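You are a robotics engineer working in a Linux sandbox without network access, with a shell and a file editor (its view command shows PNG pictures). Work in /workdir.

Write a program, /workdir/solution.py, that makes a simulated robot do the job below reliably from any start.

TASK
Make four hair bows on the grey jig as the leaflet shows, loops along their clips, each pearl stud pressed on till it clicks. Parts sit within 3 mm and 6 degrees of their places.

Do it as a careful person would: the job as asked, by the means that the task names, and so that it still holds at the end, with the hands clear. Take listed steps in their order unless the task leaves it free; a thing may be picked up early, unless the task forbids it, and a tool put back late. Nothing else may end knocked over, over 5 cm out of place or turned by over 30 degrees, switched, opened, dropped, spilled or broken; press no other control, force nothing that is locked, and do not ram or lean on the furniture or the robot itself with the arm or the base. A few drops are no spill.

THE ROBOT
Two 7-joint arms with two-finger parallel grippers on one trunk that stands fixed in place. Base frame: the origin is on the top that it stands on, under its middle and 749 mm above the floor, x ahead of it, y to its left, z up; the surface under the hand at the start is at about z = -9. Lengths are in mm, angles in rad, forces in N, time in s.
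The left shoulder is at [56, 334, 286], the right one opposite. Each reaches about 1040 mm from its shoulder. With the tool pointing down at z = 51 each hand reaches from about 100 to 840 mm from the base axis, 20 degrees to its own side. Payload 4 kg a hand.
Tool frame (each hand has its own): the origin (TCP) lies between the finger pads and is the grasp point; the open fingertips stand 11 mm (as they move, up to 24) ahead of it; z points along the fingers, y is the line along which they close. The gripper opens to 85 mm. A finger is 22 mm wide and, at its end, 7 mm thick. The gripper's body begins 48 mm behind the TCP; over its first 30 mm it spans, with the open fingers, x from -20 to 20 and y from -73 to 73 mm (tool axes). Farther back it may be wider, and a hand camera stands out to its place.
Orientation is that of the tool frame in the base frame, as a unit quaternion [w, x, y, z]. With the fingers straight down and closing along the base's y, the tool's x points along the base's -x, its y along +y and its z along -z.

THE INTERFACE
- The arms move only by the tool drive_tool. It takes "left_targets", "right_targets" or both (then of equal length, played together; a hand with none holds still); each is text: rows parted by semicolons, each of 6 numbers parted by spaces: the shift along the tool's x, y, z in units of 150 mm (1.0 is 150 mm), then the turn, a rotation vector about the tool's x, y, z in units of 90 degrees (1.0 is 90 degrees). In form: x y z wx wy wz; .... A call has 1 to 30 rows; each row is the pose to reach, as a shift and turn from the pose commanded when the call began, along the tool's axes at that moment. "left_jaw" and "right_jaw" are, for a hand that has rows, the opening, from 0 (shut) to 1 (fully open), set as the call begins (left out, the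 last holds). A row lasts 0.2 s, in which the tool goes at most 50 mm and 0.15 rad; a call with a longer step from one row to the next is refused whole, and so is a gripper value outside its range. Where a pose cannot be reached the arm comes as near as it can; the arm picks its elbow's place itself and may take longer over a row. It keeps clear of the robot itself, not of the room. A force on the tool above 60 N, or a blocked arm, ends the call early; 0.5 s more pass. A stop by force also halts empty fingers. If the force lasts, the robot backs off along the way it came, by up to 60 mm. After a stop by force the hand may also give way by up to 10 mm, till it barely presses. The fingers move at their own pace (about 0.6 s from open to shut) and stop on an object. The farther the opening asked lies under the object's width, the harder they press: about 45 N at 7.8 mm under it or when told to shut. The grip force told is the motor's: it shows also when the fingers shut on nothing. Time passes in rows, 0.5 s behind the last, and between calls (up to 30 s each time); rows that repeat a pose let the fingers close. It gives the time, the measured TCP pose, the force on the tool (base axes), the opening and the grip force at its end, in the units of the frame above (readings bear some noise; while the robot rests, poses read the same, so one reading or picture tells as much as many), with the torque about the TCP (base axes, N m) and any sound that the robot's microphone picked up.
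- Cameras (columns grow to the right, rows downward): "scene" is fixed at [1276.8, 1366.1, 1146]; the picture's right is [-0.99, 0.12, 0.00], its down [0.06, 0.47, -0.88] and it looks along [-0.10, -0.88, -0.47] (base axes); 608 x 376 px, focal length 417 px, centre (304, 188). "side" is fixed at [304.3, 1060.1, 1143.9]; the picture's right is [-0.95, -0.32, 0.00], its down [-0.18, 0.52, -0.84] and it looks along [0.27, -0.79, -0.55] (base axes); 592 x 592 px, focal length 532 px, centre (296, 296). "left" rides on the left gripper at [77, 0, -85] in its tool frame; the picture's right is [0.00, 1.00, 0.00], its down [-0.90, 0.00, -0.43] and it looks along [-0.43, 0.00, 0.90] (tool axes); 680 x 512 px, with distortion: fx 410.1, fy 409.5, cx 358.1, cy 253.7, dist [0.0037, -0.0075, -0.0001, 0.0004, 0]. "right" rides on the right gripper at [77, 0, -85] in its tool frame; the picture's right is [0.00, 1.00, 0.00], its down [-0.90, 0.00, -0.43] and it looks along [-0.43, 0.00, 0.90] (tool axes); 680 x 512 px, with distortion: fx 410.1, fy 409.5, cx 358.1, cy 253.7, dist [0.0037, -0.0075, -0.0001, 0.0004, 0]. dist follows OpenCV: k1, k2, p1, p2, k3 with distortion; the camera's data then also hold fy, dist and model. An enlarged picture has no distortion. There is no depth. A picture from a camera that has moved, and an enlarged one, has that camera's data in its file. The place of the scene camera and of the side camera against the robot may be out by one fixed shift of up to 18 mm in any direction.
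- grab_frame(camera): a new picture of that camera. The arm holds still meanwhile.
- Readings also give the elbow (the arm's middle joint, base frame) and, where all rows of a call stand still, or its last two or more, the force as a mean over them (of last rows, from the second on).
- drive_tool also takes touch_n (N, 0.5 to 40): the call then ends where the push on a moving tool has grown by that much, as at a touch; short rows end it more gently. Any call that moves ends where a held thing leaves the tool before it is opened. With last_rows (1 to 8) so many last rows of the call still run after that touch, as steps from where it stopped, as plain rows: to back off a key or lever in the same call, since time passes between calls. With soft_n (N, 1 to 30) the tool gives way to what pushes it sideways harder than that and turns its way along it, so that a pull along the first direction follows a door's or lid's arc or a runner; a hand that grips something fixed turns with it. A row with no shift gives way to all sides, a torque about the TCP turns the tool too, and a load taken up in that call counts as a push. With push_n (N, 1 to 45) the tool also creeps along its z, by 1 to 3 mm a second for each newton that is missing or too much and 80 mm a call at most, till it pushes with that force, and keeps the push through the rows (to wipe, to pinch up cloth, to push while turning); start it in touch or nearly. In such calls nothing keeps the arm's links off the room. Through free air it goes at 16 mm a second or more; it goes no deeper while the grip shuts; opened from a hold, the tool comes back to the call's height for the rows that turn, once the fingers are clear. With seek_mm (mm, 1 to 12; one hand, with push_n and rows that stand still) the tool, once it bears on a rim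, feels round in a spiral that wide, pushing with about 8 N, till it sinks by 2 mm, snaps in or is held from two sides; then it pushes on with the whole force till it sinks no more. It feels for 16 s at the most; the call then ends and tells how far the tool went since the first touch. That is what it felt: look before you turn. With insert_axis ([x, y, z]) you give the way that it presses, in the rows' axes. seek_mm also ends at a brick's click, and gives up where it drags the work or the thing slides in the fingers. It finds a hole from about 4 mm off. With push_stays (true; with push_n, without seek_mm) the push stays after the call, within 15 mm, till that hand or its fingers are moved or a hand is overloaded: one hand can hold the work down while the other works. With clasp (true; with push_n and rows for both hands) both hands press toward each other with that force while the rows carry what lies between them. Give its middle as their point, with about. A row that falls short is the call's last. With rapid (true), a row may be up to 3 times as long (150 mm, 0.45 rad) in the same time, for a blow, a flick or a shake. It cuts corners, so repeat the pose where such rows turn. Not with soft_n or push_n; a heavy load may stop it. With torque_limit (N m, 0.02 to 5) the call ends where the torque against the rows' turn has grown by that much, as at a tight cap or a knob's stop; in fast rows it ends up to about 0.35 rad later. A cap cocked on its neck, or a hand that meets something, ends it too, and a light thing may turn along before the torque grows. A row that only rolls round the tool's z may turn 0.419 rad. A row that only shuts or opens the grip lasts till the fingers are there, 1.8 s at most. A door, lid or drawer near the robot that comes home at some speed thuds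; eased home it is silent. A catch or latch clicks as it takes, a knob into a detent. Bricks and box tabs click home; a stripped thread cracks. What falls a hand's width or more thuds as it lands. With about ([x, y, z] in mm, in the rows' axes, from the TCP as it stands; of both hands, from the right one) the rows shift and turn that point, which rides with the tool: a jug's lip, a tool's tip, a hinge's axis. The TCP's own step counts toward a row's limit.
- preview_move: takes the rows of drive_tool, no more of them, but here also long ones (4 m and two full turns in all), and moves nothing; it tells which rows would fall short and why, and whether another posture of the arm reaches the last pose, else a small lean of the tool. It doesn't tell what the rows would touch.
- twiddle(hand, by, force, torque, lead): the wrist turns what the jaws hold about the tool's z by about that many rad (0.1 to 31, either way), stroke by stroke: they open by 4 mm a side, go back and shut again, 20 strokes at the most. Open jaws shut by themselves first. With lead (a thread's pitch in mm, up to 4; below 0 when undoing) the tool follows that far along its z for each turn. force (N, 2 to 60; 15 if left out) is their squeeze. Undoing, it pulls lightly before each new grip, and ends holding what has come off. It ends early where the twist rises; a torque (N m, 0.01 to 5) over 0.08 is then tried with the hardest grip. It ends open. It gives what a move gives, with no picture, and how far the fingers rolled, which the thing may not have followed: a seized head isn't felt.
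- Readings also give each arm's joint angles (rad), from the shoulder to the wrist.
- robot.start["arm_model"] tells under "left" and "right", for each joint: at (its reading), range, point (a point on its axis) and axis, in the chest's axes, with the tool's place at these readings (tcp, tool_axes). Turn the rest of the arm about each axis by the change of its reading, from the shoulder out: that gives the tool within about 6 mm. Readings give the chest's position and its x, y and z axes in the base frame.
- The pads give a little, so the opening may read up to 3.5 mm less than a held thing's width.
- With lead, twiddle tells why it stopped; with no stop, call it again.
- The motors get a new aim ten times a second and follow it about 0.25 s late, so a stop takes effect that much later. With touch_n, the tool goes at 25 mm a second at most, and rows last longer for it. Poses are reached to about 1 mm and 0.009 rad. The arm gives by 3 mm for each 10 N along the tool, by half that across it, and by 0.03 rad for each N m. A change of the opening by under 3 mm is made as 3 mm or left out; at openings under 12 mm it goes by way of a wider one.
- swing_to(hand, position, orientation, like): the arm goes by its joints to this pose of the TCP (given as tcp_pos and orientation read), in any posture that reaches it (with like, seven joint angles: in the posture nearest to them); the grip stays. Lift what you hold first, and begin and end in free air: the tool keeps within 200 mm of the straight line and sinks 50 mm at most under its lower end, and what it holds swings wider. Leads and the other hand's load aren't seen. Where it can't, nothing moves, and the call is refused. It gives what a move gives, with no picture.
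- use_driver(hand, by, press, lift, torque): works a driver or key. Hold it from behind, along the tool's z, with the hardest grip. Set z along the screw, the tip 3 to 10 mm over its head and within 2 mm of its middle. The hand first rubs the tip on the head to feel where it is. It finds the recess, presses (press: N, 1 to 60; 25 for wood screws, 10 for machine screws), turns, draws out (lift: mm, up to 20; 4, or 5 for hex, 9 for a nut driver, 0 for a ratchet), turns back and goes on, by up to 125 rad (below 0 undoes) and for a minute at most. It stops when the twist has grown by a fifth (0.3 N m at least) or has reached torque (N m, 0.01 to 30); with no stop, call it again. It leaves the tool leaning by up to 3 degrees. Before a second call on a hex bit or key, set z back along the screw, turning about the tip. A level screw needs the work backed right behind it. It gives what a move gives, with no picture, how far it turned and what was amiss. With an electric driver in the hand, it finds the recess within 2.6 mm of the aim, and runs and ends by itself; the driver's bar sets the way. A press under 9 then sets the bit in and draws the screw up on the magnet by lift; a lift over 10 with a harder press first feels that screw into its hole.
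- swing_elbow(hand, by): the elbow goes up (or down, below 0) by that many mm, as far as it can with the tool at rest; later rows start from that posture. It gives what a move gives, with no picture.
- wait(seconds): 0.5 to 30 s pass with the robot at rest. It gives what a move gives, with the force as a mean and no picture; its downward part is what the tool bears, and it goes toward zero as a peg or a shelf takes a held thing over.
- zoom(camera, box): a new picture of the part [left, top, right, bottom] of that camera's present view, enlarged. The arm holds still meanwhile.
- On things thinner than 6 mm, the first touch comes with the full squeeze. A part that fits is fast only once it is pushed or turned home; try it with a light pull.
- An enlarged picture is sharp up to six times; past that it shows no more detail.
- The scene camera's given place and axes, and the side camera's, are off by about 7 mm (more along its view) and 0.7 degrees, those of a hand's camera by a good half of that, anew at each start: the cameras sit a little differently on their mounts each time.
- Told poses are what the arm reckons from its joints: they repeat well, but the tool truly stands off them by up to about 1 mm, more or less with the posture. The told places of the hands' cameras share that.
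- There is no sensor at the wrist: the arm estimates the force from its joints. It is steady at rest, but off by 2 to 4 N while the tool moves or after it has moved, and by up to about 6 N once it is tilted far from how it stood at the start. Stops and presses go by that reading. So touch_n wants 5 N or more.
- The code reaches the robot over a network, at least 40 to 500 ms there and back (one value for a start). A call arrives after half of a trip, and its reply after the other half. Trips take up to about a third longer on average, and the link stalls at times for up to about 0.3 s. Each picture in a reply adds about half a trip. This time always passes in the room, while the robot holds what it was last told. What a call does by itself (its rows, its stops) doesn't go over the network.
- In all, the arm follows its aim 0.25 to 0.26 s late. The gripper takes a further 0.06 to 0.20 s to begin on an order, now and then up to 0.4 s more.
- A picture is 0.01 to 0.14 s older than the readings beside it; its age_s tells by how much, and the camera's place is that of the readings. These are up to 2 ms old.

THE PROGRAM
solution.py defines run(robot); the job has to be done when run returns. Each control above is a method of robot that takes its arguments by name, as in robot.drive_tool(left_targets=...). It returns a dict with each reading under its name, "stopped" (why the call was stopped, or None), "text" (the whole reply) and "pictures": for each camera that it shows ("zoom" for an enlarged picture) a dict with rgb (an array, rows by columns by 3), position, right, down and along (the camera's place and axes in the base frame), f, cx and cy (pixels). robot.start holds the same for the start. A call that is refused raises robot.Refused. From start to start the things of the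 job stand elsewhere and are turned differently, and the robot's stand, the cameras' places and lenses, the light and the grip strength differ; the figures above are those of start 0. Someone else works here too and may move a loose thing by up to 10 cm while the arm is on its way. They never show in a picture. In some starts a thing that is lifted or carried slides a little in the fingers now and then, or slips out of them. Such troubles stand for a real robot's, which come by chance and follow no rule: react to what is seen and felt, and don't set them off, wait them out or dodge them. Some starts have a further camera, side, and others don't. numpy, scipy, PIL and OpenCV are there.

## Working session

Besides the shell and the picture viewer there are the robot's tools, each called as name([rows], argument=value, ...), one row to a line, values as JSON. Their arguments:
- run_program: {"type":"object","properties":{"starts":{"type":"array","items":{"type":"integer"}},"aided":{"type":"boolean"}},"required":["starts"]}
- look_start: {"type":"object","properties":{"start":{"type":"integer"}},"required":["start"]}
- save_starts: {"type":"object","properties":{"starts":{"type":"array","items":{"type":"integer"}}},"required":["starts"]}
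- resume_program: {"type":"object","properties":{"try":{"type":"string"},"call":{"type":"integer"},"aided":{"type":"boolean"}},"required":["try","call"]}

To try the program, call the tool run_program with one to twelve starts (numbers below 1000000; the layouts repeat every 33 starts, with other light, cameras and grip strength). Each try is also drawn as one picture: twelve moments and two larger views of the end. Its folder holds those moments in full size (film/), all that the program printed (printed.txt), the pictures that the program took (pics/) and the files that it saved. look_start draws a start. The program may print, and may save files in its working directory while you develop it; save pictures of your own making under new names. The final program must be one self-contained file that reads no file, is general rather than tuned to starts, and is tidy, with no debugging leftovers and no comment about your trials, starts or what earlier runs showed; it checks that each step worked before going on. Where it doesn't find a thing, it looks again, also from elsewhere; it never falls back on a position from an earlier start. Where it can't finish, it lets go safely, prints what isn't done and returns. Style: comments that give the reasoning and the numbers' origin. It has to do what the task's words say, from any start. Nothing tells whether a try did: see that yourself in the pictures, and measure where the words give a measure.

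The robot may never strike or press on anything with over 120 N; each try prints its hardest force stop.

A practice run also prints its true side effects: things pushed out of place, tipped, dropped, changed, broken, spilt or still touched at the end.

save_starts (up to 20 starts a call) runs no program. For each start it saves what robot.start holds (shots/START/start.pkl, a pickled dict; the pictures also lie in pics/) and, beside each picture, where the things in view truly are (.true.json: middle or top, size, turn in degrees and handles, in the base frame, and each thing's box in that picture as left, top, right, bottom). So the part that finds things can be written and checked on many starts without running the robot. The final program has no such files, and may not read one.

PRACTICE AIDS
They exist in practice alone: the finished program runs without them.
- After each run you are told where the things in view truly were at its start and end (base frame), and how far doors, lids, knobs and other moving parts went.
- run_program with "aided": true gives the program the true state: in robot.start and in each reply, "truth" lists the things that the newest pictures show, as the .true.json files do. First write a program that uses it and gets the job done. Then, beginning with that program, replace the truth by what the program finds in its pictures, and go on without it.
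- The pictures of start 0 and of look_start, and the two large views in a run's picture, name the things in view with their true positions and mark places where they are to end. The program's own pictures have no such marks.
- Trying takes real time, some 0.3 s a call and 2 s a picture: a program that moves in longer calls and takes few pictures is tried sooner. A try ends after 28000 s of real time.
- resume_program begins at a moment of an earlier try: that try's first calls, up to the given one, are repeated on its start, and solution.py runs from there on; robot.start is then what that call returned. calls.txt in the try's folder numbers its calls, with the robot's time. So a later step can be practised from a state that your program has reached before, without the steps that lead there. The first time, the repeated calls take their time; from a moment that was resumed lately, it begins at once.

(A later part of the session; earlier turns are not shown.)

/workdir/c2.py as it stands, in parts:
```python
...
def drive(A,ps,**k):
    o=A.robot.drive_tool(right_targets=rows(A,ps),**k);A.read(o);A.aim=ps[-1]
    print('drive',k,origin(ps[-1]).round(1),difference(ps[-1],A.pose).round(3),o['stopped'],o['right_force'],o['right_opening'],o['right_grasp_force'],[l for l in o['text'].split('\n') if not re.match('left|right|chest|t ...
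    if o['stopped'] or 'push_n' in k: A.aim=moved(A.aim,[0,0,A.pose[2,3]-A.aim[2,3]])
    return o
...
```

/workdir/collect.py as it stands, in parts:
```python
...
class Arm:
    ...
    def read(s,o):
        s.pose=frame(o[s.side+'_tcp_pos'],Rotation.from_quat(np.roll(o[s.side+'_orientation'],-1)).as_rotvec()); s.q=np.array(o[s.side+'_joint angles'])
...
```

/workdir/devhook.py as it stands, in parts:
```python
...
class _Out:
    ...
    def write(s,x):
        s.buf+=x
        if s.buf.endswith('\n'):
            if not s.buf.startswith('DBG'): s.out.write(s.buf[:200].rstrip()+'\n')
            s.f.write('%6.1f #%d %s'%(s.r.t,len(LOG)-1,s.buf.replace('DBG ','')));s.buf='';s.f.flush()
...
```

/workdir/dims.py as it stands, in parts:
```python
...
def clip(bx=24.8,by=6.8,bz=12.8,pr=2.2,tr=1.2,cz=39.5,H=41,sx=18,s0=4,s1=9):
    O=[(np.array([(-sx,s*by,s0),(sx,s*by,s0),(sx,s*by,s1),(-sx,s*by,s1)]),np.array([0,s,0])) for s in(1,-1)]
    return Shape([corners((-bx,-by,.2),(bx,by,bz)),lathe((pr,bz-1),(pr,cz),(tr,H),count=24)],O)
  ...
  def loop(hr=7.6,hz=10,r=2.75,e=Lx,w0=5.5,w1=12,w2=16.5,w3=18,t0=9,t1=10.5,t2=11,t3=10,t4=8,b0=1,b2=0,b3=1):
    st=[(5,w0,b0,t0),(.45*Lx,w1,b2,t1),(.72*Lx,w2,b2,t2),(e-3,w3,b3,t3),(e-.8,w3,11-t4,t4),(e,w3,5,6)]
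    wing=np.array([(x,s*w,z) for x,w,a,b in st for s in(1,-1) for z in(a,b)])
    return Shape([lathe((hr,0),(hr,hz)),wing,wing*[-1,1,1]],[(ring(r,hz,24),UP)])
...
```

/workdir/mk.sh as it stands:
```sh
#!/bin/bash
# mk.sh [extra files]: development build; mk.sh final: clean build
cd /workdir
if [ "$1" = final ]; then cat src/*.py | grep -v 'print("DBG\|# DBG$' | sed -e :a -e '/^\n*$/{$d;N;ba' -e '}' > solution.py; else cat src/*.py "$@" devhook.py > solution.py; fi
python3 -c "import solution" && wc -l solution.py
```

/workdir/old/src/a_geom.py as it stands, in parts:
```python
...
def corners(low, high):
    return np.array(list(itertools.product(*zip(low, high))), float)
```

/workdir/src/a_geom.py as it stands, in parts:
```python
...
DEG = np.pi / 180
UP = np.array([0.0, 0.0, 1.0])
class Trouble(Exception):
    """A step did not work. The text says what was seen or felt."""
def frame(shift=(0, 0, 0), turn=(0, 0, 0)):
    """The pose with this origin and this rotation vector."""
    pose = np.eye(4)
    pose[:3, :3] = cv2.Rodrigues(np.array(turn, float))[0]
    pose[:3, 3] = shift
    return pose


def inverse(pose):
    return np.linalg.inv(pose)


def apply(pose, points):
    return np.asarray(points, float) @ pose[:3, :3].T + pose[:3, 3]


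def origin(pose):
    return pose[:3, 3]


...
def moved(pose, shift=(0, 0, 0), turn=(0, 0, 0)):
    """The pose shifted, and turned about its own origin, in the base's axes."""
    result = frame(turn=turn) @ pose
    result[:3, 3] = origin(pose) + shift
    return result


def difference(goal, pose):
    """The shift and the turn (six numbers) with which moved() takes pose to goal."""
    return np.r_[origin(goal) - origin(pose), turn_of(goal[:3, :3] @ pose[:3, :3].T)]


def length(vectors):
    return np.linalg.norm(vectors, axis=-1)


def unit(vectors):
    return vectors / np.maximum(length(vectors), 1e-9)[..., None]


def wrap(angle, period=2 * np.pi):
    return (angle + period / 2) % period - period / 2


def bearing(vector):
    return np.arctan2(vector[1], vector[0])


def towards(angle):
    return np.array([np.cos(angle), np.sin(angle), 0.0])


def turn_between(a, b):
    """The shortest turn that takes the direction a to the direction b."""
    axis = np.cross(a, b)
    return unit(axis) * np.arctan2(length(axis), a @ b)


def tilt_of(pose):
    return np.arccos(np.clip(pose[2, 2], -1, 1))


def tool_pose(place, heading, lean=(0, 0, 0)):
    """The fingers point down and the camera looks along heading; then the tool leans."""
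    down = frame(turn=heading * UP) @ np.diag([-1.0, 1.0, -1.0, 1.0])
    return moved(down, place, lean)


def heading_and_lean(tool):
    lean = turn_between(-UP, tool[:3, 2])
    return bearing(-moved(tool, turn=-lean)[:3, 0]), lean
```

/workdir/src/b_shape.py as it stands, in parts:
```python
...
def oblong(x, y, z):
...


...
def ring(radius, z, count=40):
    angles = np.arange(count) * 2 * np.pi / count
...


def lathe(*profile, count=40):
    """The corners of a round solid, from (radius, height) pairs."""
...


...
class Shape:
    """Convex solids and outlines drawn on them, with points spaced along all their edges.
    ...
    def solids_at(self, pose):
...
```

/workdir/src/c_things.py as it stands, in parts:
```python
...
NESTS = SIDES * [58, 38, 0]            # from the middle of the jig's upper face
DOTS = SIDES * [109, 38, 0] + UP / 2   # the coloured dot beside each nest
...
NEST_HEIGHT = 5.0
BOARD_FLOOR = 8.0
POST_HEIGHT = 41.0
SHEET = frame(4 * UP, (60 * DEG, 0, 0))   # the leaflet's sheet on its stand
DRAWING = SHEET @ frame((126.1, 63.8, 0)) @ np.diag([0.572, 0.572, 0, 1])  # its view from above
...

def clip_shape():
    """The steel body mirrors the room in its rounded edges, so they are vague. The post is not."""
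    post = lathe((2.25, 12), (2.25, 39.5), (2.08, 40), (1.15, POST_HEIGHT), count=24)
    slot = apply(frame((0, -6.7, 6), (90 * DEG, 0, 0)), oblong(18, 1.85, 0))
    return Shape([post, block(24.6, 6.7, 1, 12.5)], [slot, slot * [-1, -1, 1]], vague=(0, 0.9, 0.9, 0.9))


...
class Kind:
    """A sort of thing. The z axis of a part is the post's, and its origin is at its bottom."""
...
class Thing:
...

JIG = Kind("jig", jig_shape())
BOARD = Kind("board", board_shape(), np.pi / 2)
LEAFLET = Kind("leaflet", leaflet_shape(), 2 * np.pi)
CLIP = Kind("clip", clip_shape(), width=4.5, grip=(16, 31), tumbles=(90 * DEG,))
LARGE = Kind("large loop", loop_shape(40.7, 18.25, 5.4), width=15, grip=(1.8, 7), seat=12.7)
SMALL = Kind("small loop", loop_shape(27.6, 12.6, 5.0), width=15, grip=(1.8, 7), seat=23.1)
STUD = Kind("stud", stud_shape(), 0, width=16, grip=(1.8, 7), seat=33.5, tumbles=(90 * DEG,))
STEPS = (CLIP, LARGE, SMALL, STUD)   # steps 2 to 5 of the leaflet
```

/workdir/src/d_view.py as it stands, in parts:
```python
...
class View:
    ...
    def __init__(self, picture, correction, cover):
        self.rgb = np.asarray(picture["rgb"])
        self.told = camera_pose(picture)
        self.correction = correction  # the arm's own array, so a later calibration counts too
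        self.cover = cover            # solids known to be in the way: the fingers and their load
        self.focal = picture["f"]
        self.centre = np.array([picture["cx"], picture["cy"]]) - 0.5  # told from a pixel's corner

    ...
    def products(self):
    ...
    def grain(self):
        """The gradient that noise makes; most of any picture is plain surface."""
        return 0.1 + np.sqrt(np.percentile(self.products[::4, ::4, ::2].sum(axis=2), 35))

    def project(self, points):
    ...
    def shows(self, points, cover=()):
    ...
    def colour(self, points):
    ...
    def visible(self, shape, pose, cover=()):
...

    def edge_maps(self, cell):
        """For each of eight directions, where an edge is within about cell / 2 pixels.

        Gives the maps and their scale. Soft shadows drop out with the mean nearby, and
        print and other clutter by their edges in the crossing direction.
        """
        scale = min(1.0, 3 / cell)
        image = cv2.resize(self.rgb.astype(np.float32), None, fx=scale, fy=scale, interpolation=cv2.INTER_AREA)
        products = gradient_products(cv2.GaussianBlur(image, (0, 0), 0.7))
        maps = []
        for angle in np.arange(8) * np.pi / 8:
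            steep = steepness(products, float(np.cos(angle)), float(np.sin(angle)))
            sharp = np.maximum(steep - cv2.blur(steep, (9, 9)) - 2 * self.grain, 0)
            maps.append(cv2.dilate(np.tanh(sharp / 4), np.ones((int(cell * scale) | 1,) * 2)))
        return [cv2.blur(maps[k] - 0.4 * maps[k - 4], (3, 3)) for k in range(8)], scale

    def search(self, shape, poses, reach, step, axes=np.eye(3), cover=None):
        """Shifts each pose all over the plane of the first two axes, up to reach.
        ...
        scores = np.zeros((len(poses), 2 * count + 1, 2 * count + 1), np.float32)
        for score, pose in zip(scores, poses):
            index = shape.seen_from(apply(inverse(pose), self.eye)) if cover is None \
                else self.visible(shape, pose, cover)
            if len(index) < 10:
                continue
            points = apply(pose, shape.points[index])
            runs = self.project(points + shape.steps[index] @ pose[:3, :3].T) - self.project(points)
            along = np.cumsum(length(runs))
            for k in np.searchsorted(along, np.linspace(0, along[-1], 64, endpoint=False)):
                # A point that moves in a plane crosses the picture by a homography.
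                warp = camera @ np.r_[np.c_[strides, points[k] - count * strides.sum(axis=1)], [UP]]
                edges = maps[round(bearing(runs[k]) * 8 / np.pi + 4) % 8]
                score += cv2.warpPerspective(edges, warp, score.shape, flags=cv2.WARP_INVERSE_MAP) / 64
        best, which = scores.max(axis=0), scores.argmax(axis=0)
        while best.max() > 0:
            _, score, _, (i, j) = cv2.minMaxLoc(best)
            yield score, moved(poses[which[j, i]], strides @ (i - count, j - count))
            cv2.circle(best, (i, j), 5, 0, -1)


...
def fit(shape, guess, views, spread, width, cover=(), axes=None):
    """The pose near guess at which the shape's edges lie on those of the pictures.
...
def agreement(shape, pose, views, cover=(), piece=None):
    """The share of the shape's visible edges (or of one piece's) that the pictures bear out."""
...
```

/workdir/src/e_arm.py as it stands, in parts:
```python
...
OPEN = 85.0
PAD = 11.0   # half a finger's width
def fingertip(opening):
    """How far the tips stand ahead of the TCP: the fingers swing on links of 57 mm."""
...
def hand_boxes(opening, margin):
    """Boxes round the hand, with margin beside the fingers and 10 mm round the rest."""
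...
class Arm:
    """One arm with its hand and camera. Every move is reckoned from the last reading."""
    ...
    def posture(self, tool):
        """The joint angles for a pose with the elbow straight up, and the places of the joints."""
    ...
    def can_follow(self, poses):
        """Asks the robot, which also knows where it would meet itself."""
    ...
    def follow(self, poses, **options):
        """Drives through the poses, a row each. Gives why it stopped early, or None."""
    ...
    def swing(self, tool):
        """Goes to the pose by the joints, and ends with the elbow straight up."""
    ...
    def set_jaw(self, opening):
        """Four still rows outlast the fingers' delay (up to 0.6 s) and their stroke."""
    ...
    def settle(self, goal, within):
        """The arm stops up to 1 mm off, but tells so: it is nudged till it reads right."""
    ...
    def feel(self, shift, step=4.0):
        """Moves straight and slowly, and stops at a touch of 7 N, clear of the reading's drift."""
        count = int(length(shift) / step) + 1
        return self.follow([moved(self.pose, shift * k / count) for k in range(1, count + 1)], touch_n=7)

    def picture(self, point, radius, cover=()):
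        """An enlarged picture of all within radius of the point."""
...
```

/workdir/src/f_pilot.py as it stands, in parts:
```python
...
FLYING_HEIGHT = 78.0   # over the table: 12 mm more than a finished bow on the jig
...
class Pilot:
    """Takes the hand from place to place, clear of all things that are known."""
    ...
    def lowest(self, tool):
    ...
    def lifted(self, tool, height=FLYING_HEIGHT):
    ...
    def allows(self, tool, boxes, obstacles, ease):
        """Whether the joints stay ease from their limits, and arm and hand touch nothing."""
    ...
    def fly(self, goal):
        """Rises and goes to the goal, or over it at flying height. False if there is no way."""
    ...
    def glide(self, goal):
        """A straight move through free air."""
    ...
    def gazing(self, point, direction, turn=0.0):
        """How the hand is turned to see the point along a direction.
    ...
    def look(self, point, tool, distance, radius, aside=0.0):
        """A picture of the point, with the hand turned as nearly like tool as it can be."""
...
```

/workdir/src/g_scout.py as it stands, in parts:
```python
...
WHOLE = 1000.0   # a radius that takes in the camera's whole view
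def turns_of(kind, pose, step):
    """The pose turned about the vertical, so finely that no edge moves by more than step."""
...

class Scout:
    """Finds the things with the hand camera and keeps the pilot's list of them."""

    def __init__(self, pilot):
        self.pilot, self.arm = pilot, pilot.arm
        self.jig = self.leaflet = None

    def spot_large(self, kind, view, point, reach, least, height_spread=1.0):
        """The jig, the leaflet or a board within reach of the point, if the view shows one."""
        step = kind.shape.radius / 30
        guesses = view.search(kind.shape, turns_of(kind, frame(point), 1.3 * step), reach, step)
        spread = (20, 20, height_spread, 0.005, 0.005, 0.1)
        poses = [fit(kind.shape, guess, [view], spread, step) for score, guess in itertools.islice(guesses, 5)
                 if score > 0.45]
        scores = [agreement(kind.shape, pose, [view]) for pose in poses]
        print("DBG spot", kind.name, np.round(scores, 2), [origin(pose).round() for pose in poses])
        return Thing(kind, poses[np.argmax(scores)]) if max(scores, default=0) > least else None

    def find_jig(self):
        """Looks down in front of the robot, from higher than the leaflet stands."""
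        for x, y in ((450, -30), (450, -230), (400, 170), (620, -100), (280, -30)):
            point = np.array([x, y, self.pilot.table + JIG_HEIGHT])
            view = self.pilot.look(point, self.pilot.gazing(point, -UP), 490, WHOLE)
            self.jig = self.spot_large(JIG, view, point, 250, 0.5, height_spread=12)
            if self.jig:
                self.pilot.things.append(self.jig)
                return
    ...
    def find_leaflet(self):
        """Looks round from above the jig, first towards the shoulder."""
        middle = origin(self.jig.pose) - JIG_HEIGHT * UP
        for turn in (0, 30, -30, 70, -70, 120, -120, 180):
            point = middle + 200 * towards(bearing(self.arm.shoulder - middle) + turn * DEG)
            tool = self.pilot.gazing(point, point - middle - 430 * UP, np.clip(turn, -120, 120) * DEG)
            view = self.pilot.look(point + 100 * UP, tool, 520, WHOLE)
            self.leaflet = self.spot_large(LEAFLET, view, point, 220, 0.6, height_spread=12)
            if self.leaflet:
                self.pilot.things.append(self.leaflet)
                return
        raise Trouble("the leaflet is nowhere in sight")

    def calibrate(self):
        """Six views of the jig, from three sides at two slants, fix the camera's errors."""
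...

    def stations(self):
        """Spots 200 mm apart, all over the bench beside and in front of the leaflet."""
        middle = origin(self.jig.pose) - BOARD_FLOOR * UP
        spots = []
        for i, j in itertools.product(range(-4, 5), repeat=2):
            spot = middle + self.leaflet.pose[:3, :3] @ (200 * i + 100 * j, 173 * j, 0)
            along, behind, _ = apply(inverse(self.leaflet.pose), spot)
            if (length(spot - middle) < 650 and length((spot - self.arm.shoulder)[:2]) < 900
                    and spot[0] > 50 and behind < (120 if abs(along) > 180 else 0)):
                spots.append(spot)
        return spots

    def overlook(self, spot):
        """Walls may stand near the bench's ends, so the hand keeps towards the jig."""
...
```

```bash
cd /workdir && python3 - <<'E'
s=open('src/d_view.py').read()
s=s.replace('''        self.focal = picture["f"]
''','''        self.unexplained = np.ones(self.rgb.shape[:2], np.float32)
        self.focal = picture["f"]
''')
s=s.replace('''    def edge_maps(self''','''    def explain(self, thing):
        """Keeps the edges of a known thing, and the leaflet's print, out of later searches."""
        shape = thing.kind.shape
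        if thing.kind is LEAFLET:
            pixels = self.project(apply(thing.pose, shape.corners)).clip(-9999, 9999)
            cv2.fillConvexPoly(self.unexplained, cv2.convexHull(pixels.astype(np.int32)), 0)
        index = self.visible(shape, thing.pose)
        ends = shape.points[index, None] + shape.steps[index, None] * [[-0.5], [0.5]]
        lines = self.project(apply(thing.pose, ends)).round().astype(np.int32)
        if len(lines):
            cv2.polylines(self.unexplained, list(lines), False, 0, 3)

    def edge_maps(self''')
s=s.replace('''        image = cv2.resize(self.rgb.astype(np.float32), None, fx=scale, fy=scale, interpolation=cv2.INTER_AREA)
''','''        image, unexplained = (cv2.resize(full, None, fx=scale, fy=scale, interpolation=cv2.INTER_AREA)
                              for full in (self.rgb.astype(np.float32), self.unexplained))
''')
s=s.replace("cv2.dilate(np.tanh(sharp / 4), np.ones","cv2.dilate(np.tanh(sharp / 4) * unexplained, np.ones")
s=s.replace("return 0.1 + np.sqrt(np.percentile(self.products[::4, ::4, ::2].sum(axis=2), 35))","return 0.1 + float(np.percentile(self.products[::4, ::4, ::2].sum(axis=2), 35)) ** 0.5")
s=s.replace('''            along = np.cumsum(length(runs))
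''','''            ways = np.round(bearing(runs.T) * 8 / np.pi + 4).astype(int) % 8
            # 64 points stand for the shape; its rarer directions get more than their share.
            along = np.cumsum(length(runs) / np.sqrt(1 + np.bincount(ways, length(runs))[ways]))
''')
s=s.replace('''                edges = maps[round(bearing(runs[k]) * 8 / np.pi + 4) % 8]
                score += cv2.warpPerspective(edges, warp,''','''                score += cv2.warpPerspective(maps[ways[k]], warp,''')
open('src/d_view.py','w').write(s)

s=open('src/e_arm.py').read()
s=s.replace('''        return self.follow([moved(self.pose, shift * k / count) for k in range(1, count + 1)], touch_n=7)
''','''        poses = [moved(self.pose, shift * k / count) for k in range(1, count + 1)]
        stopped = self.follow(poses, touch_n=7)
        short = (origin(poses[-1]) - origin(self.pose)) @ unit(shift)
        if not stopped and short > 0.9:   # it leans on something more lightly than that
            self.follow([moved(self.pose, -short * unit(shift))])
''')
open('src/e_arm.py','w').write(s)

s=open('src/g_scout.py').read()
s=s.replace('''class Scout:''','''def rests_of(kind, point):
    """The poses in which a part can lie on a flat top at the point."""
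    poses = [frame(turn=(angle, 0, 0)) for angle in kind.tumbles]
    return [frame(point)] + [moved(pose, point - UP * apply(pose, kind.shape.corners)[:, 2].min())
                             for pose in poses]


def pair_colours(these, those):
    """Which of those each of these colours is. The best whole pairing ignores a common cast."""
    def hues(colours):
        red, green, blue = np.transpose(colours) / (np.sum(colours, axis=1) + 1.0)
        chroma = np.c_[(red - green) * 0.866, (red + green) / 2 - blue]
        return chroma / (length(chroma)[:, None] + 0.1)   # gloss pales a colour but keeps its hue
    costs = length(hues(these)[:, None] - hues(those)) ** 2
    print("DBG colours", np.round(sorted(costs[range(len(these)), p].sum() for p in itertools.permutations(range(4), len(these)))[:2], 2))
    return linear_sum_assignment(costs)[1]


class Scout:''')
s=s.replace('''        self.jig = self.leaflet = None
''','''        self.jig = self.leaflet = None
        self.mounted = []   # the parts that are in their places

    def known(self, kind):
        return [thing for thing in self.pilot.things if thing.kind is kind]

    def loose(self, kind):
        return [part for part in self.known(kind) if part not in self.mounted]

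    def forget(self, thing):
        if thing in self.pilot.things:
            self.pilot.things.remove(thing)

    def cover(self, point, but=None):
        """The solids of the parts near a point, and of the one in the fingers."""
        parts = [thing for thing in self.pilot.things
                 if thing.kind in STEPS and thing is not but and length(thing.middle - point) < 130]
        if self.pilot.load:
            parts.append(Thing(self.pilot.load.kind, self.arm.pose @ self.pilot.load.pose))
        return [solid for part in parts for solid in part.solids]
''')
s=s.replace('''                self.pilot.things.append(self.leaflet)
                return
''','''                self.pilot.things.append(self.leaflet)
                return view
''')
s=s.replace('''    def stations(self):''','''    def read_leaflet(self, first_view, jig_views):
        """The colours that the leaflet shows for each nest of the jig, by the kind of loop."""
        leaflet = self.leaflet
        point = np.r_[origin(leaflet.pose)[:2], self.pilot.table]
        leaflet.pose = (self.spot_large(LEAFLET, first_view, point, 40, 0.5, height_spread=3) or leaflet).pose
        middle, normal = origin(leaflet.pose @ DRAWING), (leaflet.pose @ SHEET)[:3, 2]
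        for turn in (0, 40, -40):
            view = self.pilot.look(middle, self.pilot.gazing(middle, -normal - UP, turn * DEG), 320, 85)
            pose = fit(LEAFLET.shape, leaflet.pose, [view], (5, 5, 5, 0.005, 0.005, 0.02), 5)
            print("DBG read", agreement(LEAFLET.shape, pose, [view]), origin(pose) - origin(leaflet.pose))
            if agreement(LEAFLET.shape, pose, [view], piece=1) > 0.5:
                break
        else:
            raise Trouble("the leaflet's view from above can't be made out")

        def drawn(places):
            return view.colour(apply(pose @ DRAWING, np.concatenate([ring(2, 0, 8) + p for p in places])))

        dots = [np.median([seen.colour(apply(self.jig.pose, ring(3, 0, 8) + dot)) for seen in jig_views
                           if seen.shows(apply(self.jig.pose, ring(6, 0, 8) + dot)).all()], axis=0) for dot in DOTS]
        nests = NESTS[pair_colours(dots, [drawn([dot]) for dot in DOTS])]
        # A small loop's wings end 28 mm from the post, and a large one's show beyond them.
        return {kind: [drawn([nest + (out, 0, 0), nest - (out, 0, 0)]) for nest in nests]
                for kind, out in ((LARGE, 34), (SMALL, 19))}

    def stations(self):''')
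s=s.rstrip()+'''

    def survey(self, kinds, near):
        """Looks the bench over, beginning near a point, till four parts of each kind are known."""
        spots = self.stations()
        while spots and any(len(self.known(kind)) < 4 for kind in kinds):
            centres = np.array([thing.middle for thing in self.known(BOARD) + [self.jig]])
            costs = [length(spot - near) + 3 * length(centres - spot).min() for spot in spots]
            near = spots.pop(np.argmin(costs))
            self.scan(near)

    def scan(self, spot):
        """Brings the list up to date with what lies round a spot."""
        try:
            view = self.overlook(spot)
        except Trouble as trouble:
            print("Skipping a look:", trouble)
            return
        if len(self.known(BOARD)) < 2:
            self.spot_board(self.arm.picture(spot, WHOLE), spot)
        for thing in list(self.pilot.things):
            if thing.kind in STEPS and thing not in self.mounted and self.is_gone(thing, view):
                print("DBG gone", thing.kind.name, thing.middle)
                self.forget(thing)
            else:
                view.explain(thing)
        finds = [find for kind in (LARGE, SMALL, STUD, CLIP) for find in self.spot_parts(kind, view, spot)]
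        if finds:
            self.confirm(finds, spot)

    def spot_board(self, view, spot):
        for thing in self.pilot.things:
            view.explain(thing)
        board = self.spot_large(BOARD, view, np.r_[spot[:2], self.pilot.table], 170, 0.5)
        if board and all(length(board.middle - other.middle) > 200 for other in self.known(BOARD)):
            if view.shows(apply(board.pose, oblong(125, 125, 0))).sum() >= 3:
                self.pilot.things.append(board)

    def is_gone(self, part, view):
        shape = part.kind.shape
        if not view.shows(apply(part.pose, shape.corners), self.leaflet.solids).all():
            return False
        pose = fit(shape, part.pose, [view], (2, 2, 1, 0.01, 0.01, 0.02), 1.5)
        return agreement(shape, pose, [view]) < 0.25

    def spot_parts(self, kind, view, spot):
        """Yields each new part that the view seems to show, with an enlarged picture of it."""
        shape, spread = kind.shape, (5, 5, 5, 0.02, 0.02, 0.1)
        poses = [pose for rest in rests_of(kind, spot - 3 * UP) for pose in turns_of(kind, rest, 2.5)]
        for score, guess in itertools.islice(view.search(shape, poses, 220, 2), 8):
            if score < 0.42:
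                break
            part = Thing(kind, fit(shape, guess, [view], spread, 2))
            if agreement(shape, part.pose, [view]) < 0.33:
                continue
            close = self.arm.picture(part.middle, shape.radius + 8)
            part.pose = fit(shape, part.pose, [close], spread, 1.5)
            print("DBG cand", kind.name, part.middle.round(), round(tilt_of(part.pose) / DEG), np.round([score, agreement(shape, part.pose, [view]), agreement(shape, part.pose, [close]), agreement(shape, part.pose, [close], piece=0)], 2))
            if agreement(shape, part.pose, [close]) > 0.4:
                view.explain(part)
                yield part, close

    def confirm(self, finds, spot):
        """A second view tells true parts, and their heights, from marks on the floor or a wall."""
        if not any(self.pilot.fly(self.arm.pose @ frame((0, aside, 0))) for aside in (70, -70)):
            return
        rated = []
        for part, first in finds:
            shape = part.kind.shape
            views = [first, self.arm.picture(part.middle, shape.radius + 8)]
            part.pose = fit(shape, part.pose, views, (9, 9, 9, 0.03, 0.03, 0.1), 2.5)
            if part.kind in (LARGE, SMALL):
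                wings = oblong(0.6 * shape.radius, 4, 10)
                part.colour = first.colour(apply(part.pose, np.concatenate([wings + p for p in ring(2, 0, 8)])))
            rated.append((min(agreement(shape, part.pose, [view]) for view in views), part))
            print("DBG conf", part.kind.name, part.middle.round(), np.round([origin(part.pose)[2] - self.pilot.table, rated[-1][0], agreement(shape, part.pose, views, piece=0)], 2))
        for score, part in sorted(rated, key=lambda entry: -entry[0]):
            others = [thing for thing in self.pilot.things if thing.kind in STEPS]
            bottom = apply(part.pose, part.kind.shape.corners)[:, 2].min() - self.pilot.table
            if score > 0.45 and bottom > -5 and all(length(part.middle - other.middle) > 13 for other in others):
                self.pilot.things.append(part)
                print("DBG new", part.kind.name, part.middle.round())

    def measure(self, part, tool):
        """Fits the part to two close views, taken with the hand turned like tool."""
        shape, views = part.kind.shape, []
        for aside in (35, -35):
            views.append(self.pilot.look(part.middle, tool, 190, shape.radius + 10, aside))
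            views[-1].cover += self.cover(part.middle, but=part)
        pose = fit(shape, part.pose, views, (4, 4, 4, 0.03, 0.03, 0.1), 2.5)
        score = agreement(shape, pose, views)
        print("DBG measure", part.kind.name, origin(pose), difference(pose, part.pose), np.round([origin(pose)[2] - self.pilot.table, tilt_of(pose) / DEG, score, agreement(shape, pose, views, piece=0)], 2))
        if score < 0.42:
            return False
        part.pose = pose
        return True


'''
open('src/g_scout.py','w').write(s)
E
cat > src/h_maker.py <<'E'
# ----------------------------------------------------------------------------
# Making the bows
# ----------------------------------------------------------------------------

@dataclass(eq=False)
class Bow:
    number: int
    site: np.ndarray   # the middle of its nest's floor; later the point there under the post's tip
    parts: list

    def place_of(self, kind):
        return self.site @ frame(kind.seat * UP)


def grips_of(part):
    """Yields poses of the tool, in the part's frame, that pinch its round middle.

    The hand may lean about the line along which it closes, which does not disturb the part.
    That gives it reach, and lets it stand up a part that lies on its side.
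    """
    kind, up = part.kind, part.pose[2, :3]
    floor, pinch = kind.grip
    ground = (kind.shape.corners @ up).min() + 1.8
    if kind in (LARGE, SMALL):
        headings = np.array([0, 180, 12, -12, 168, -168]) * DEG   # the wings leave only the waist free
    else:
        headings = np.arange(0, 360, 15) * DEG + (bearing(up) if up[2] < 0.98 else 0)
    along = np.linspace(-9, 9, 19)   # where across the pads the pinch may be
    for heading, pitch in itertools.product(headings, np.arange(-60, 61, 6) * DEG):
        tool = tool_pose(pinch * UP, heading) @ frame(turn=(0, pitch, 0))
        # The tips have to clear what the part lies on now, and what it will sit on.
        depth = np.full(len(along), 15.0)
        for normal, room in ((UP, pinch - floor), (up, pinch * up[2] - ground)):
            x, y, z = normal @ tool[:3, :3]
            depth = np.minimum(depth, (room - PAD * abs(x) - along * x - 18 * abs(y)) / -z if z < -0.3 else -1)
        hold = np.minimum(depth, PAD - abs(along))
        best = np.argmax(hold + 0.1 * depth - 0.02 * abs(along))
        if hold[best] > 1.5:
            yield tool @ frame((-along[best], 0, depth[best] - fingertip(kind.width)))


class Maker:
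    """Takes the parts to the jig one by one, and sees to it that each sits right."""

    def __init__(self, pilot):
        self.pilot, self.arm, self.scout = pilot, pilot.arm, Scout(pilot)
        self.bows = []
        self.colours = {}
        self.source = None   # the tool's pose where it took its load

    def prepare(self):
        scout = self.scout
        scout.find_jig()
        self.colours = scout.read_leaflet(scout.find_leaflet(), scout.calibrate())
        print("DBG leaflet", {k.name: np.array(c).tolist() for k, c in self.colours.items()})
        level = frame(origin(scout.jig.pose), bearing(scout.jig.pose[:, 0]) * UP)
        self.bows = [Bow(number, level @ frame(nest), []) for number, nest in enumerate(NESTS)]
        scout.survey(STEPS, scout.jig.middle)

    def choose(self, kind, bow):
        """The loose part that goes on the bow next: the nearest one, or the one of its colour."""
        self.scout.survey([kind], origin(self.arm.pose))
        parts, known = self.scout.loose(kind), self.scout.known(kind)
        if parts and kind in self.colours:
            numbers = pair_colours([part.colour for part in known], self.colours[kind])
            parts = [part for part, number in zip(known, numbers) if number == bow.number and part in parts]
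        if not parts:
            raise Trouble("no such part is in sight")
        return min(parts, key=lambda part: length(part.middle - self.scout.jig.middle))

    def strain(self, tool):
        """Small for an upright hand with its last joint mid range."""
        return 1 + tool[2, 2] + 0.003 * self.arm.posture(tool)[0][6] ** 2

    def is_open_to(self, tool, boxes, obstacles, ease):
        """Whether the hand can come straight down to the pose from flying height."""
        rise = origin(self.pilot.lifted(tool, FLYING_HEIGHT + 18)) - origin(tool)
        return (self.pilot.lowest(tool) > self.pilot.table - 3
                and all(self.pilot.allows(moved(tool, f * rise), boxes, obstacles, ease) for f in (0, 1, 0.3)))

    def setting(self, kind, held, bow):
        """The best pose of the tool that puts a part so held in its place, or None."""
        tools = [bow.place_of(kind) @ frame(turn=turn * UP) @ inverse(held)
                 for turn in np.arange(0, 6.28, kind.period or 30 * DEG)]
        boxes, obstacles = hand_boxes(kind.width + 10, 2), self.pilot.obstacles(but=bow.parts)
        return next((tool for tool in sorted(tools, key=self.strain)
                     if self.is_open_to(tool, boxes, obstacles, 0.35)), None)

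    def grasps(self, part, bow):
        """Yields (tool, opening) that suit both the part and its place; roomy, upright ones first."""
        obstacles = self.pilot.obstacles(but=[part])
        # What the part lies on is reckoned with in its grips.
        bottom = apply(part.pose, part.kind.shape.corners)[:, 2].min()
        obstacles = obstacles[obstacles[:, 2] > bottom + 2.5] + UP
        tools = [part.pose @ grip for grip in grips_of(part)]
        options = [(self.strain(tool) + extra, tool, part.kind.width + 2 * gap, margin)
                   for tool in tools for extra, gap, margin in ((0, 5, 3), (0.1, 3, 1), (0.5, 2, 0))]
        for _, tool, opening, margin in sorted(options, key=lambda option: option[0]):
            opening = max(opening, 12.5)   # to less than 12 mm the fingers go by way of a wider opening
            if (self.is_open_to(tool, hand_boxes(opening, margin), obstacles, 0.22)
                    and self.setting(part.kind, inverse(tool) @ part.pose, bow) is not None):
                yield tool, opening

    def pick(self, part, bow):
        arm, pilot, kind = self.arm, self.pilot, part.kind
        tool, opening = next(self.grasps(part, bow), (pilot.gazing(part.middle, -UP), 25))
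        arm.set_jaw(opening)
        if not self.scout.measure(part, tool):
            self.scout.forget(part)
            self.scout.scan(np.r_[part.middle[:2], pilot.table + BOARD_FLOOR])
            raise Trouble("it isn't where it was seen")
        for tool, opening in itertools.islice(self.grasps(part, bow), 25):
            if pilot.fly(tool) and arm.can_follow([tool]):
                break
        else:
            raise Trouble("the fingers can't get at it")
        print("DBG grasp", origin(tool), round(heading_and_lean(tool)[0] / DEG), heading_and_lean(tool)[1] / DEG, opening, arm.joints)
        arm.set_jaw(opening)
        self.descend(moved(tool, UP * (kind.shape.corners[:, 2].max() - kind.grip[0] + 6)))
        # From just above it, one more picture takes out the arm's error and shows it still there.
        view = arm.picture(part.middle, kind.shape.radius + 8, self.scout.cover(part.middle, but=part))
        pose = fit(kind.shape, part.pose, [view], (3, 3, 0.1, 0.002, 0.002, 0.02), 2)
        shift = origin(pose) - origin(part.pose)
        print("DBG above", shift, round(agreement(kind.shape, pose, [view]), 2))
        if agreement(kind.shape, pose, [view]) < 0.3:
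            raise Trouble("it isn't under the fingers")
        part.pose, tool = pose, moved(tool, shift)
        self.descend(tool)
        arm.settle(tool, 0.7)
        self.shut_on(part)

    def descend(self, tool):
        self.arm.settle(moved(tool, UP * (self.arm.pose[2, 3] - tool[2, 3])), 0.6)
        self.arm.feel(UP * (tool[2, 3] - self.arm.pose[2, 3]))
        if self.arm.pose[2, 3] > tool[2, 3] + 2.5:
            raise Trouble("the hand touched something on its way down")

    def shut_on(self, part):
        arm, kind = self.arm, part.kind
        arm.set_jaw(max(kind.width - 6, 1))
        print("DBG shut", arm.opening, arm.robot.last["right_grasp_force"])
        if not self.holds(kind):
            arm.set_jaw(max(arm.opening, kind.width) + 9)
            raise Trouble("the fingers didn't close on its middle")
        held = inverse(arm.pose) @ part.pose
        # The pads have centred the part and laid its axis flat against them.
        held = moved(held, turn=turn_between(held[:3, 2], unit(held[:3, 2] * (1, 0, 1))))
        held[1, 3] = 0
        self.scout.forget(part)
        self.pilot.load, self.source = Thing(kind, held, part.colour), arm.pose

    def holds(self, kind):
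        """The pads give, so the opening may read somewhat less than the width."""
        return -min(3.5, kind.width / 2) < self.arm.opening - kind.width < 3.5

    def check_load(self):
        """Measures how the part sits in the fingers now, as it may have slid."""
        arm, load = self.arm, self.pilot.load
        shape, guess, axes = load.kind.shape, arm.pose @ load.pose, arm.pose[:3, :3]
        view = arm.picture(apply(guess, shape.middle), shape.radius + 8)
        guess = arm.pose @ load.pose
        pose = fit(shape, guess, [view], (2, 0.5, 2, 0.01, 0.05, 0.05), 2, axes=axes)
        score = agreement(shape, pose, [view])
        print("DBG load", difference(inverse(arm.pose) @ pose, load.pose), round(score, 2), arm.opening)
        if score < 0.35:
            raise Trouble("it doesn't sit in the fingers as it should")
        load.pose = inverse(arm.pose) @ pose

    def side_views(self, bow, tool, height, radius):
        """Two pictures of the bow, past the fingers and their load on either side."""
        point, views = origin(bow.site) + height * UP, []
        for aside in (36, -36):
            self.pilot.glide(tool @ frame((0, aside, 0)))
            views.append(self.arm.picture(point, radius))
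            if self.pilot.load:
                views[-1].cover += self.pilot.load.kind.shape.solids_at(self.arm.pose @ self.pilot.load.pose)
        return views

    def locate_site(self, bow, tool):
        """Measures the nest or the post afresh, with the arm as it will be when it sets the part."""
        shifts = (3, 3, 2, 0.001, 0.001, 0.001)
        if not bow.parts:
            views = self.side_views(bow, tool, NEST_HEIGHT, 42)
            nest, cover = frame(NESTS[bow.number]), self.scout.cover(origin(bow.site))
            jig = fit(JIG.shape, bow.site @ inverse(nest), views, shifts, 1.5, cover)
            site, score = jig @ nest, agreement(JIG.shape, jig, views, cover)
        else:
            views, top = self.side_views(bow, tool, 28, 36), bow.parts[-1]
            pose = fit(top.kind.shape, top.pose, views, (3, 3, 2, 0.01, 0.01, 0.1), 2.5)
            cover = self.scout.cover(origin(bow.site), but=bow.parts[0])
            site = fit(POST, moved(bow.site, origin(pose) - origin(top.pose)), views, shifts, 1.2, cover)
            top.pose, score = pose, agreement(POST, site, views, cover)
        print("DBG site", bow.number, origin(site) - origin(bow.site), round(origin(site)[2] - self.scout.jig.pose[2, 3], 2), round(score, 2))
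        if score < 0.35:
            raise Trouble("its place on the jig doesn't look as it should")
        bow.site = moved(bow.site, origin(site) - origin(bow.site))

    def insert(self, bow):
        """Brings the load into the nest or onto the post, by sight, and down it by touch."""
        arm, pilot, load = self.arm, self.pilot, self.pilot.load
        kind = load.kind
        travel = (POST_HEIGHT if bow.parts else NEST_HEIGHT) - kind.seat
        # One picture is least sure of the load along the tool's x, so later tries vary that.
        for nudge in (0, 0, 1.2, -1.2):
            tool = self.setting(kind, load.pose, bow)
            if tool is None or not pilot.fly(tool @ frame((0, 36, 0))):
                raise Trouble("the arm can't bring it to its place")
            self.locate_site(bow, pilot.lifted(tool))
            for rise in (travel + 10, travel + 4):
                turn = bearing((inverse(bow.site) @ tool @ load.pose)[:, 0])
                turn -= wrap(turn, kind.period) if kind.period else 0
                tool = bow.place_of(kind) @ frame(turn=turn * UP) @ inverse(load.pose)
                if rise > travel + 5:
                    pilot.glide(pilot.lifted(tool))
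                    self.check_load()
            above = moved(tool, rise * UP + nudge * towards(bearing(tool[:, 0])))
            pilot.glide(above)
            arm.settle(above, 0.3)
            print("DBG hover", difference(above, arm.pose), round(heading_and_lean(tool)[0] / DEG), heading_and_lean(tool)[1] / DEG)
            arm.feel(-UP * (rise + 2), step=3)
            short = arm.pose[2, 3] - tool[2, 3]
            print("DBG down", round(short, 2), difference(tool, arm.pose), arm.force, arm.opening)
            if short < (3.8 if kind is STUD else 2.2):   # a stud stands 1.6 mm proud till it is pressed
                return tool
            pilot.glide(moved(arm.pose, UP * (rise - short)))
        raise Trouble("it doesn't go down in its place")

    def release(self):
        """Opens the fingers and lifts them clear. Gives the part, where it should now be."""
        arm, load = self.arm, self.pilot.load
        part = Thing(load.kind, arm.pose @ load.pose, load.colour)
        arm.set_jaw(load.kind.width + 10)
        self.pilot.load = None
        self.pilot.things.append(part)
        self.pilot.glide(self.pilot.lifted(arm.pose))
        return part

    def press(self, bow):
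        """Presses on the pearl with the shut fingertips, harder each time, till the click is heard."""
        arm, pilot = self.arm, self.pilot
        height = STUD.seat + STUD.shape.corners[:, 2].max() + fingertip(0)
        tool = tool_pose(origin(bow.site) + (height + 6) * UP, heading_and_lean(arm.pose)[0])
        arm.set_jaw(0)
        if not pilot.fly(tool):
            raise Trouble("the hand can't come over the stud")
        pilot.glide(tool)
        arm.settle(tool, 0.7)
        arm.feel(-9 * UP, step=2)
        print("DBG touch", arm.pose[2, 3] - tool[2, 3] + 6)
        for force in (14, 22, 30, 38, 45):   # push fits take up to about 42 N
            if not self.clicked():
                arm.follow([arm.pose] * 6, push_n=force)
                print("DBG push", force, origin(arm.pose) - origin(tool) + 6 * UP, arm.force, arm.opening)
        pilot.glide(pilot.lifted(arm.pose))

    def clicked(self):
        return any("snap" in sound or "click" in sound for sound in self.arm.sounds)

    def misfit(self, part, bow):
        """How far a part is from its place: the shift, and the turn with its tilt."""
        place = bow.place_of(part.kind)
        turn = wrap(bearing((inverse(place) @ part.pose)[:, 0]), np.pi) if part.kind.period else 0
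        return length(origin(part.pose) - origin(place)), np.hypot(turn, tilt_of(part.pose))

    def mount(self, kind, bow):
        print("DBG ====", kind.name, bow.number)
        self.pick(self.choose(kind, bow), bow)
        self.arm.sounds.clear()
        tool = self.insert(bow)
        part = self.release()
        if kind is STUD and not self.clicked():
            self.press(bow)
        self.scout.measure(part, tool)
        print("DBG misfit", np.array(self.misfit(part, bow)) / (1, DEG), self.arm.sounds)
        bow.parts.append(part)
        self.scout.mounted.append(part)

    def work(self):
        self.prepare()
        for kind, bow in itertools.product(STEPS, self.bows):
            for _ in range(3):
                try:
                    if len(bow.parts) == STEPS.index(kind):
                        self.mount(kind, bow)
                    break
                except Trouble as trouble:
                    print(f"The {kind.name} for bow {bow.number + 1}: {trouble}")
                    if self.pilot.load:
                        X = origin(self.arm.pose)
                        self.arm.picture(X, 60)
                        self.arm.picture(X, WHOLE)
                        if self.holds(kind) and "left" not in str(trouble):
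                            return
                        self.pilot.load = None
                        self.arm.set_jaw(OPEN)
                        self.scout.scan(np.r_[X[:2], self.pilot.table + BOARD_FLOOR])


def run(robot):
    left, right = Arm(robot, "left"), Arm(robot, "right")
    left.swing(tool_pose(left.shoulder + 400 * towards(60 * DEG) + 80 * UP, -120 * DEG))
    pilot = Pilot(right)
    pilot.glide(moved(right.pose, UP * (400 - right.pose[2, 3])))
    right.swing(tool_pose(origin(right.pose), bearing(right.shoulder - origin(right.pose))))
    maker = Maker(pilot)
    maker.work()
    print([len(bow.parts) for bow in maker.bows])
E
python3 - <<'E'
s=open('/workdir/src/c_things.py').read()
s=s.replace('''def clip_shape():''','''def post_solid():
    return lathe((2.25, 12), (2.25, 39.5), (2.08, 40), (1.15, POST_HEIGHT), count=24)


def clip_shape():''').replace("    post = lathe((2.25, 12), (2.25, 39.5), (2.08, 40), (1.15, POST_HEIGHT), count=24)\n","").replace("Shape([post, block","Shape([post_solid(), block")
s=s.replace('JIG = Kind(','POST = Shape([post_solid()], spacing=0.5)\nJIG = Kind(').replace("frame(4 * UP, (60","frame(5.3 * UP, (60")
open('/workdir/src/c_things.py','w').write(s)
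E
./mk.sh
```

```text
1417 solution.py
```

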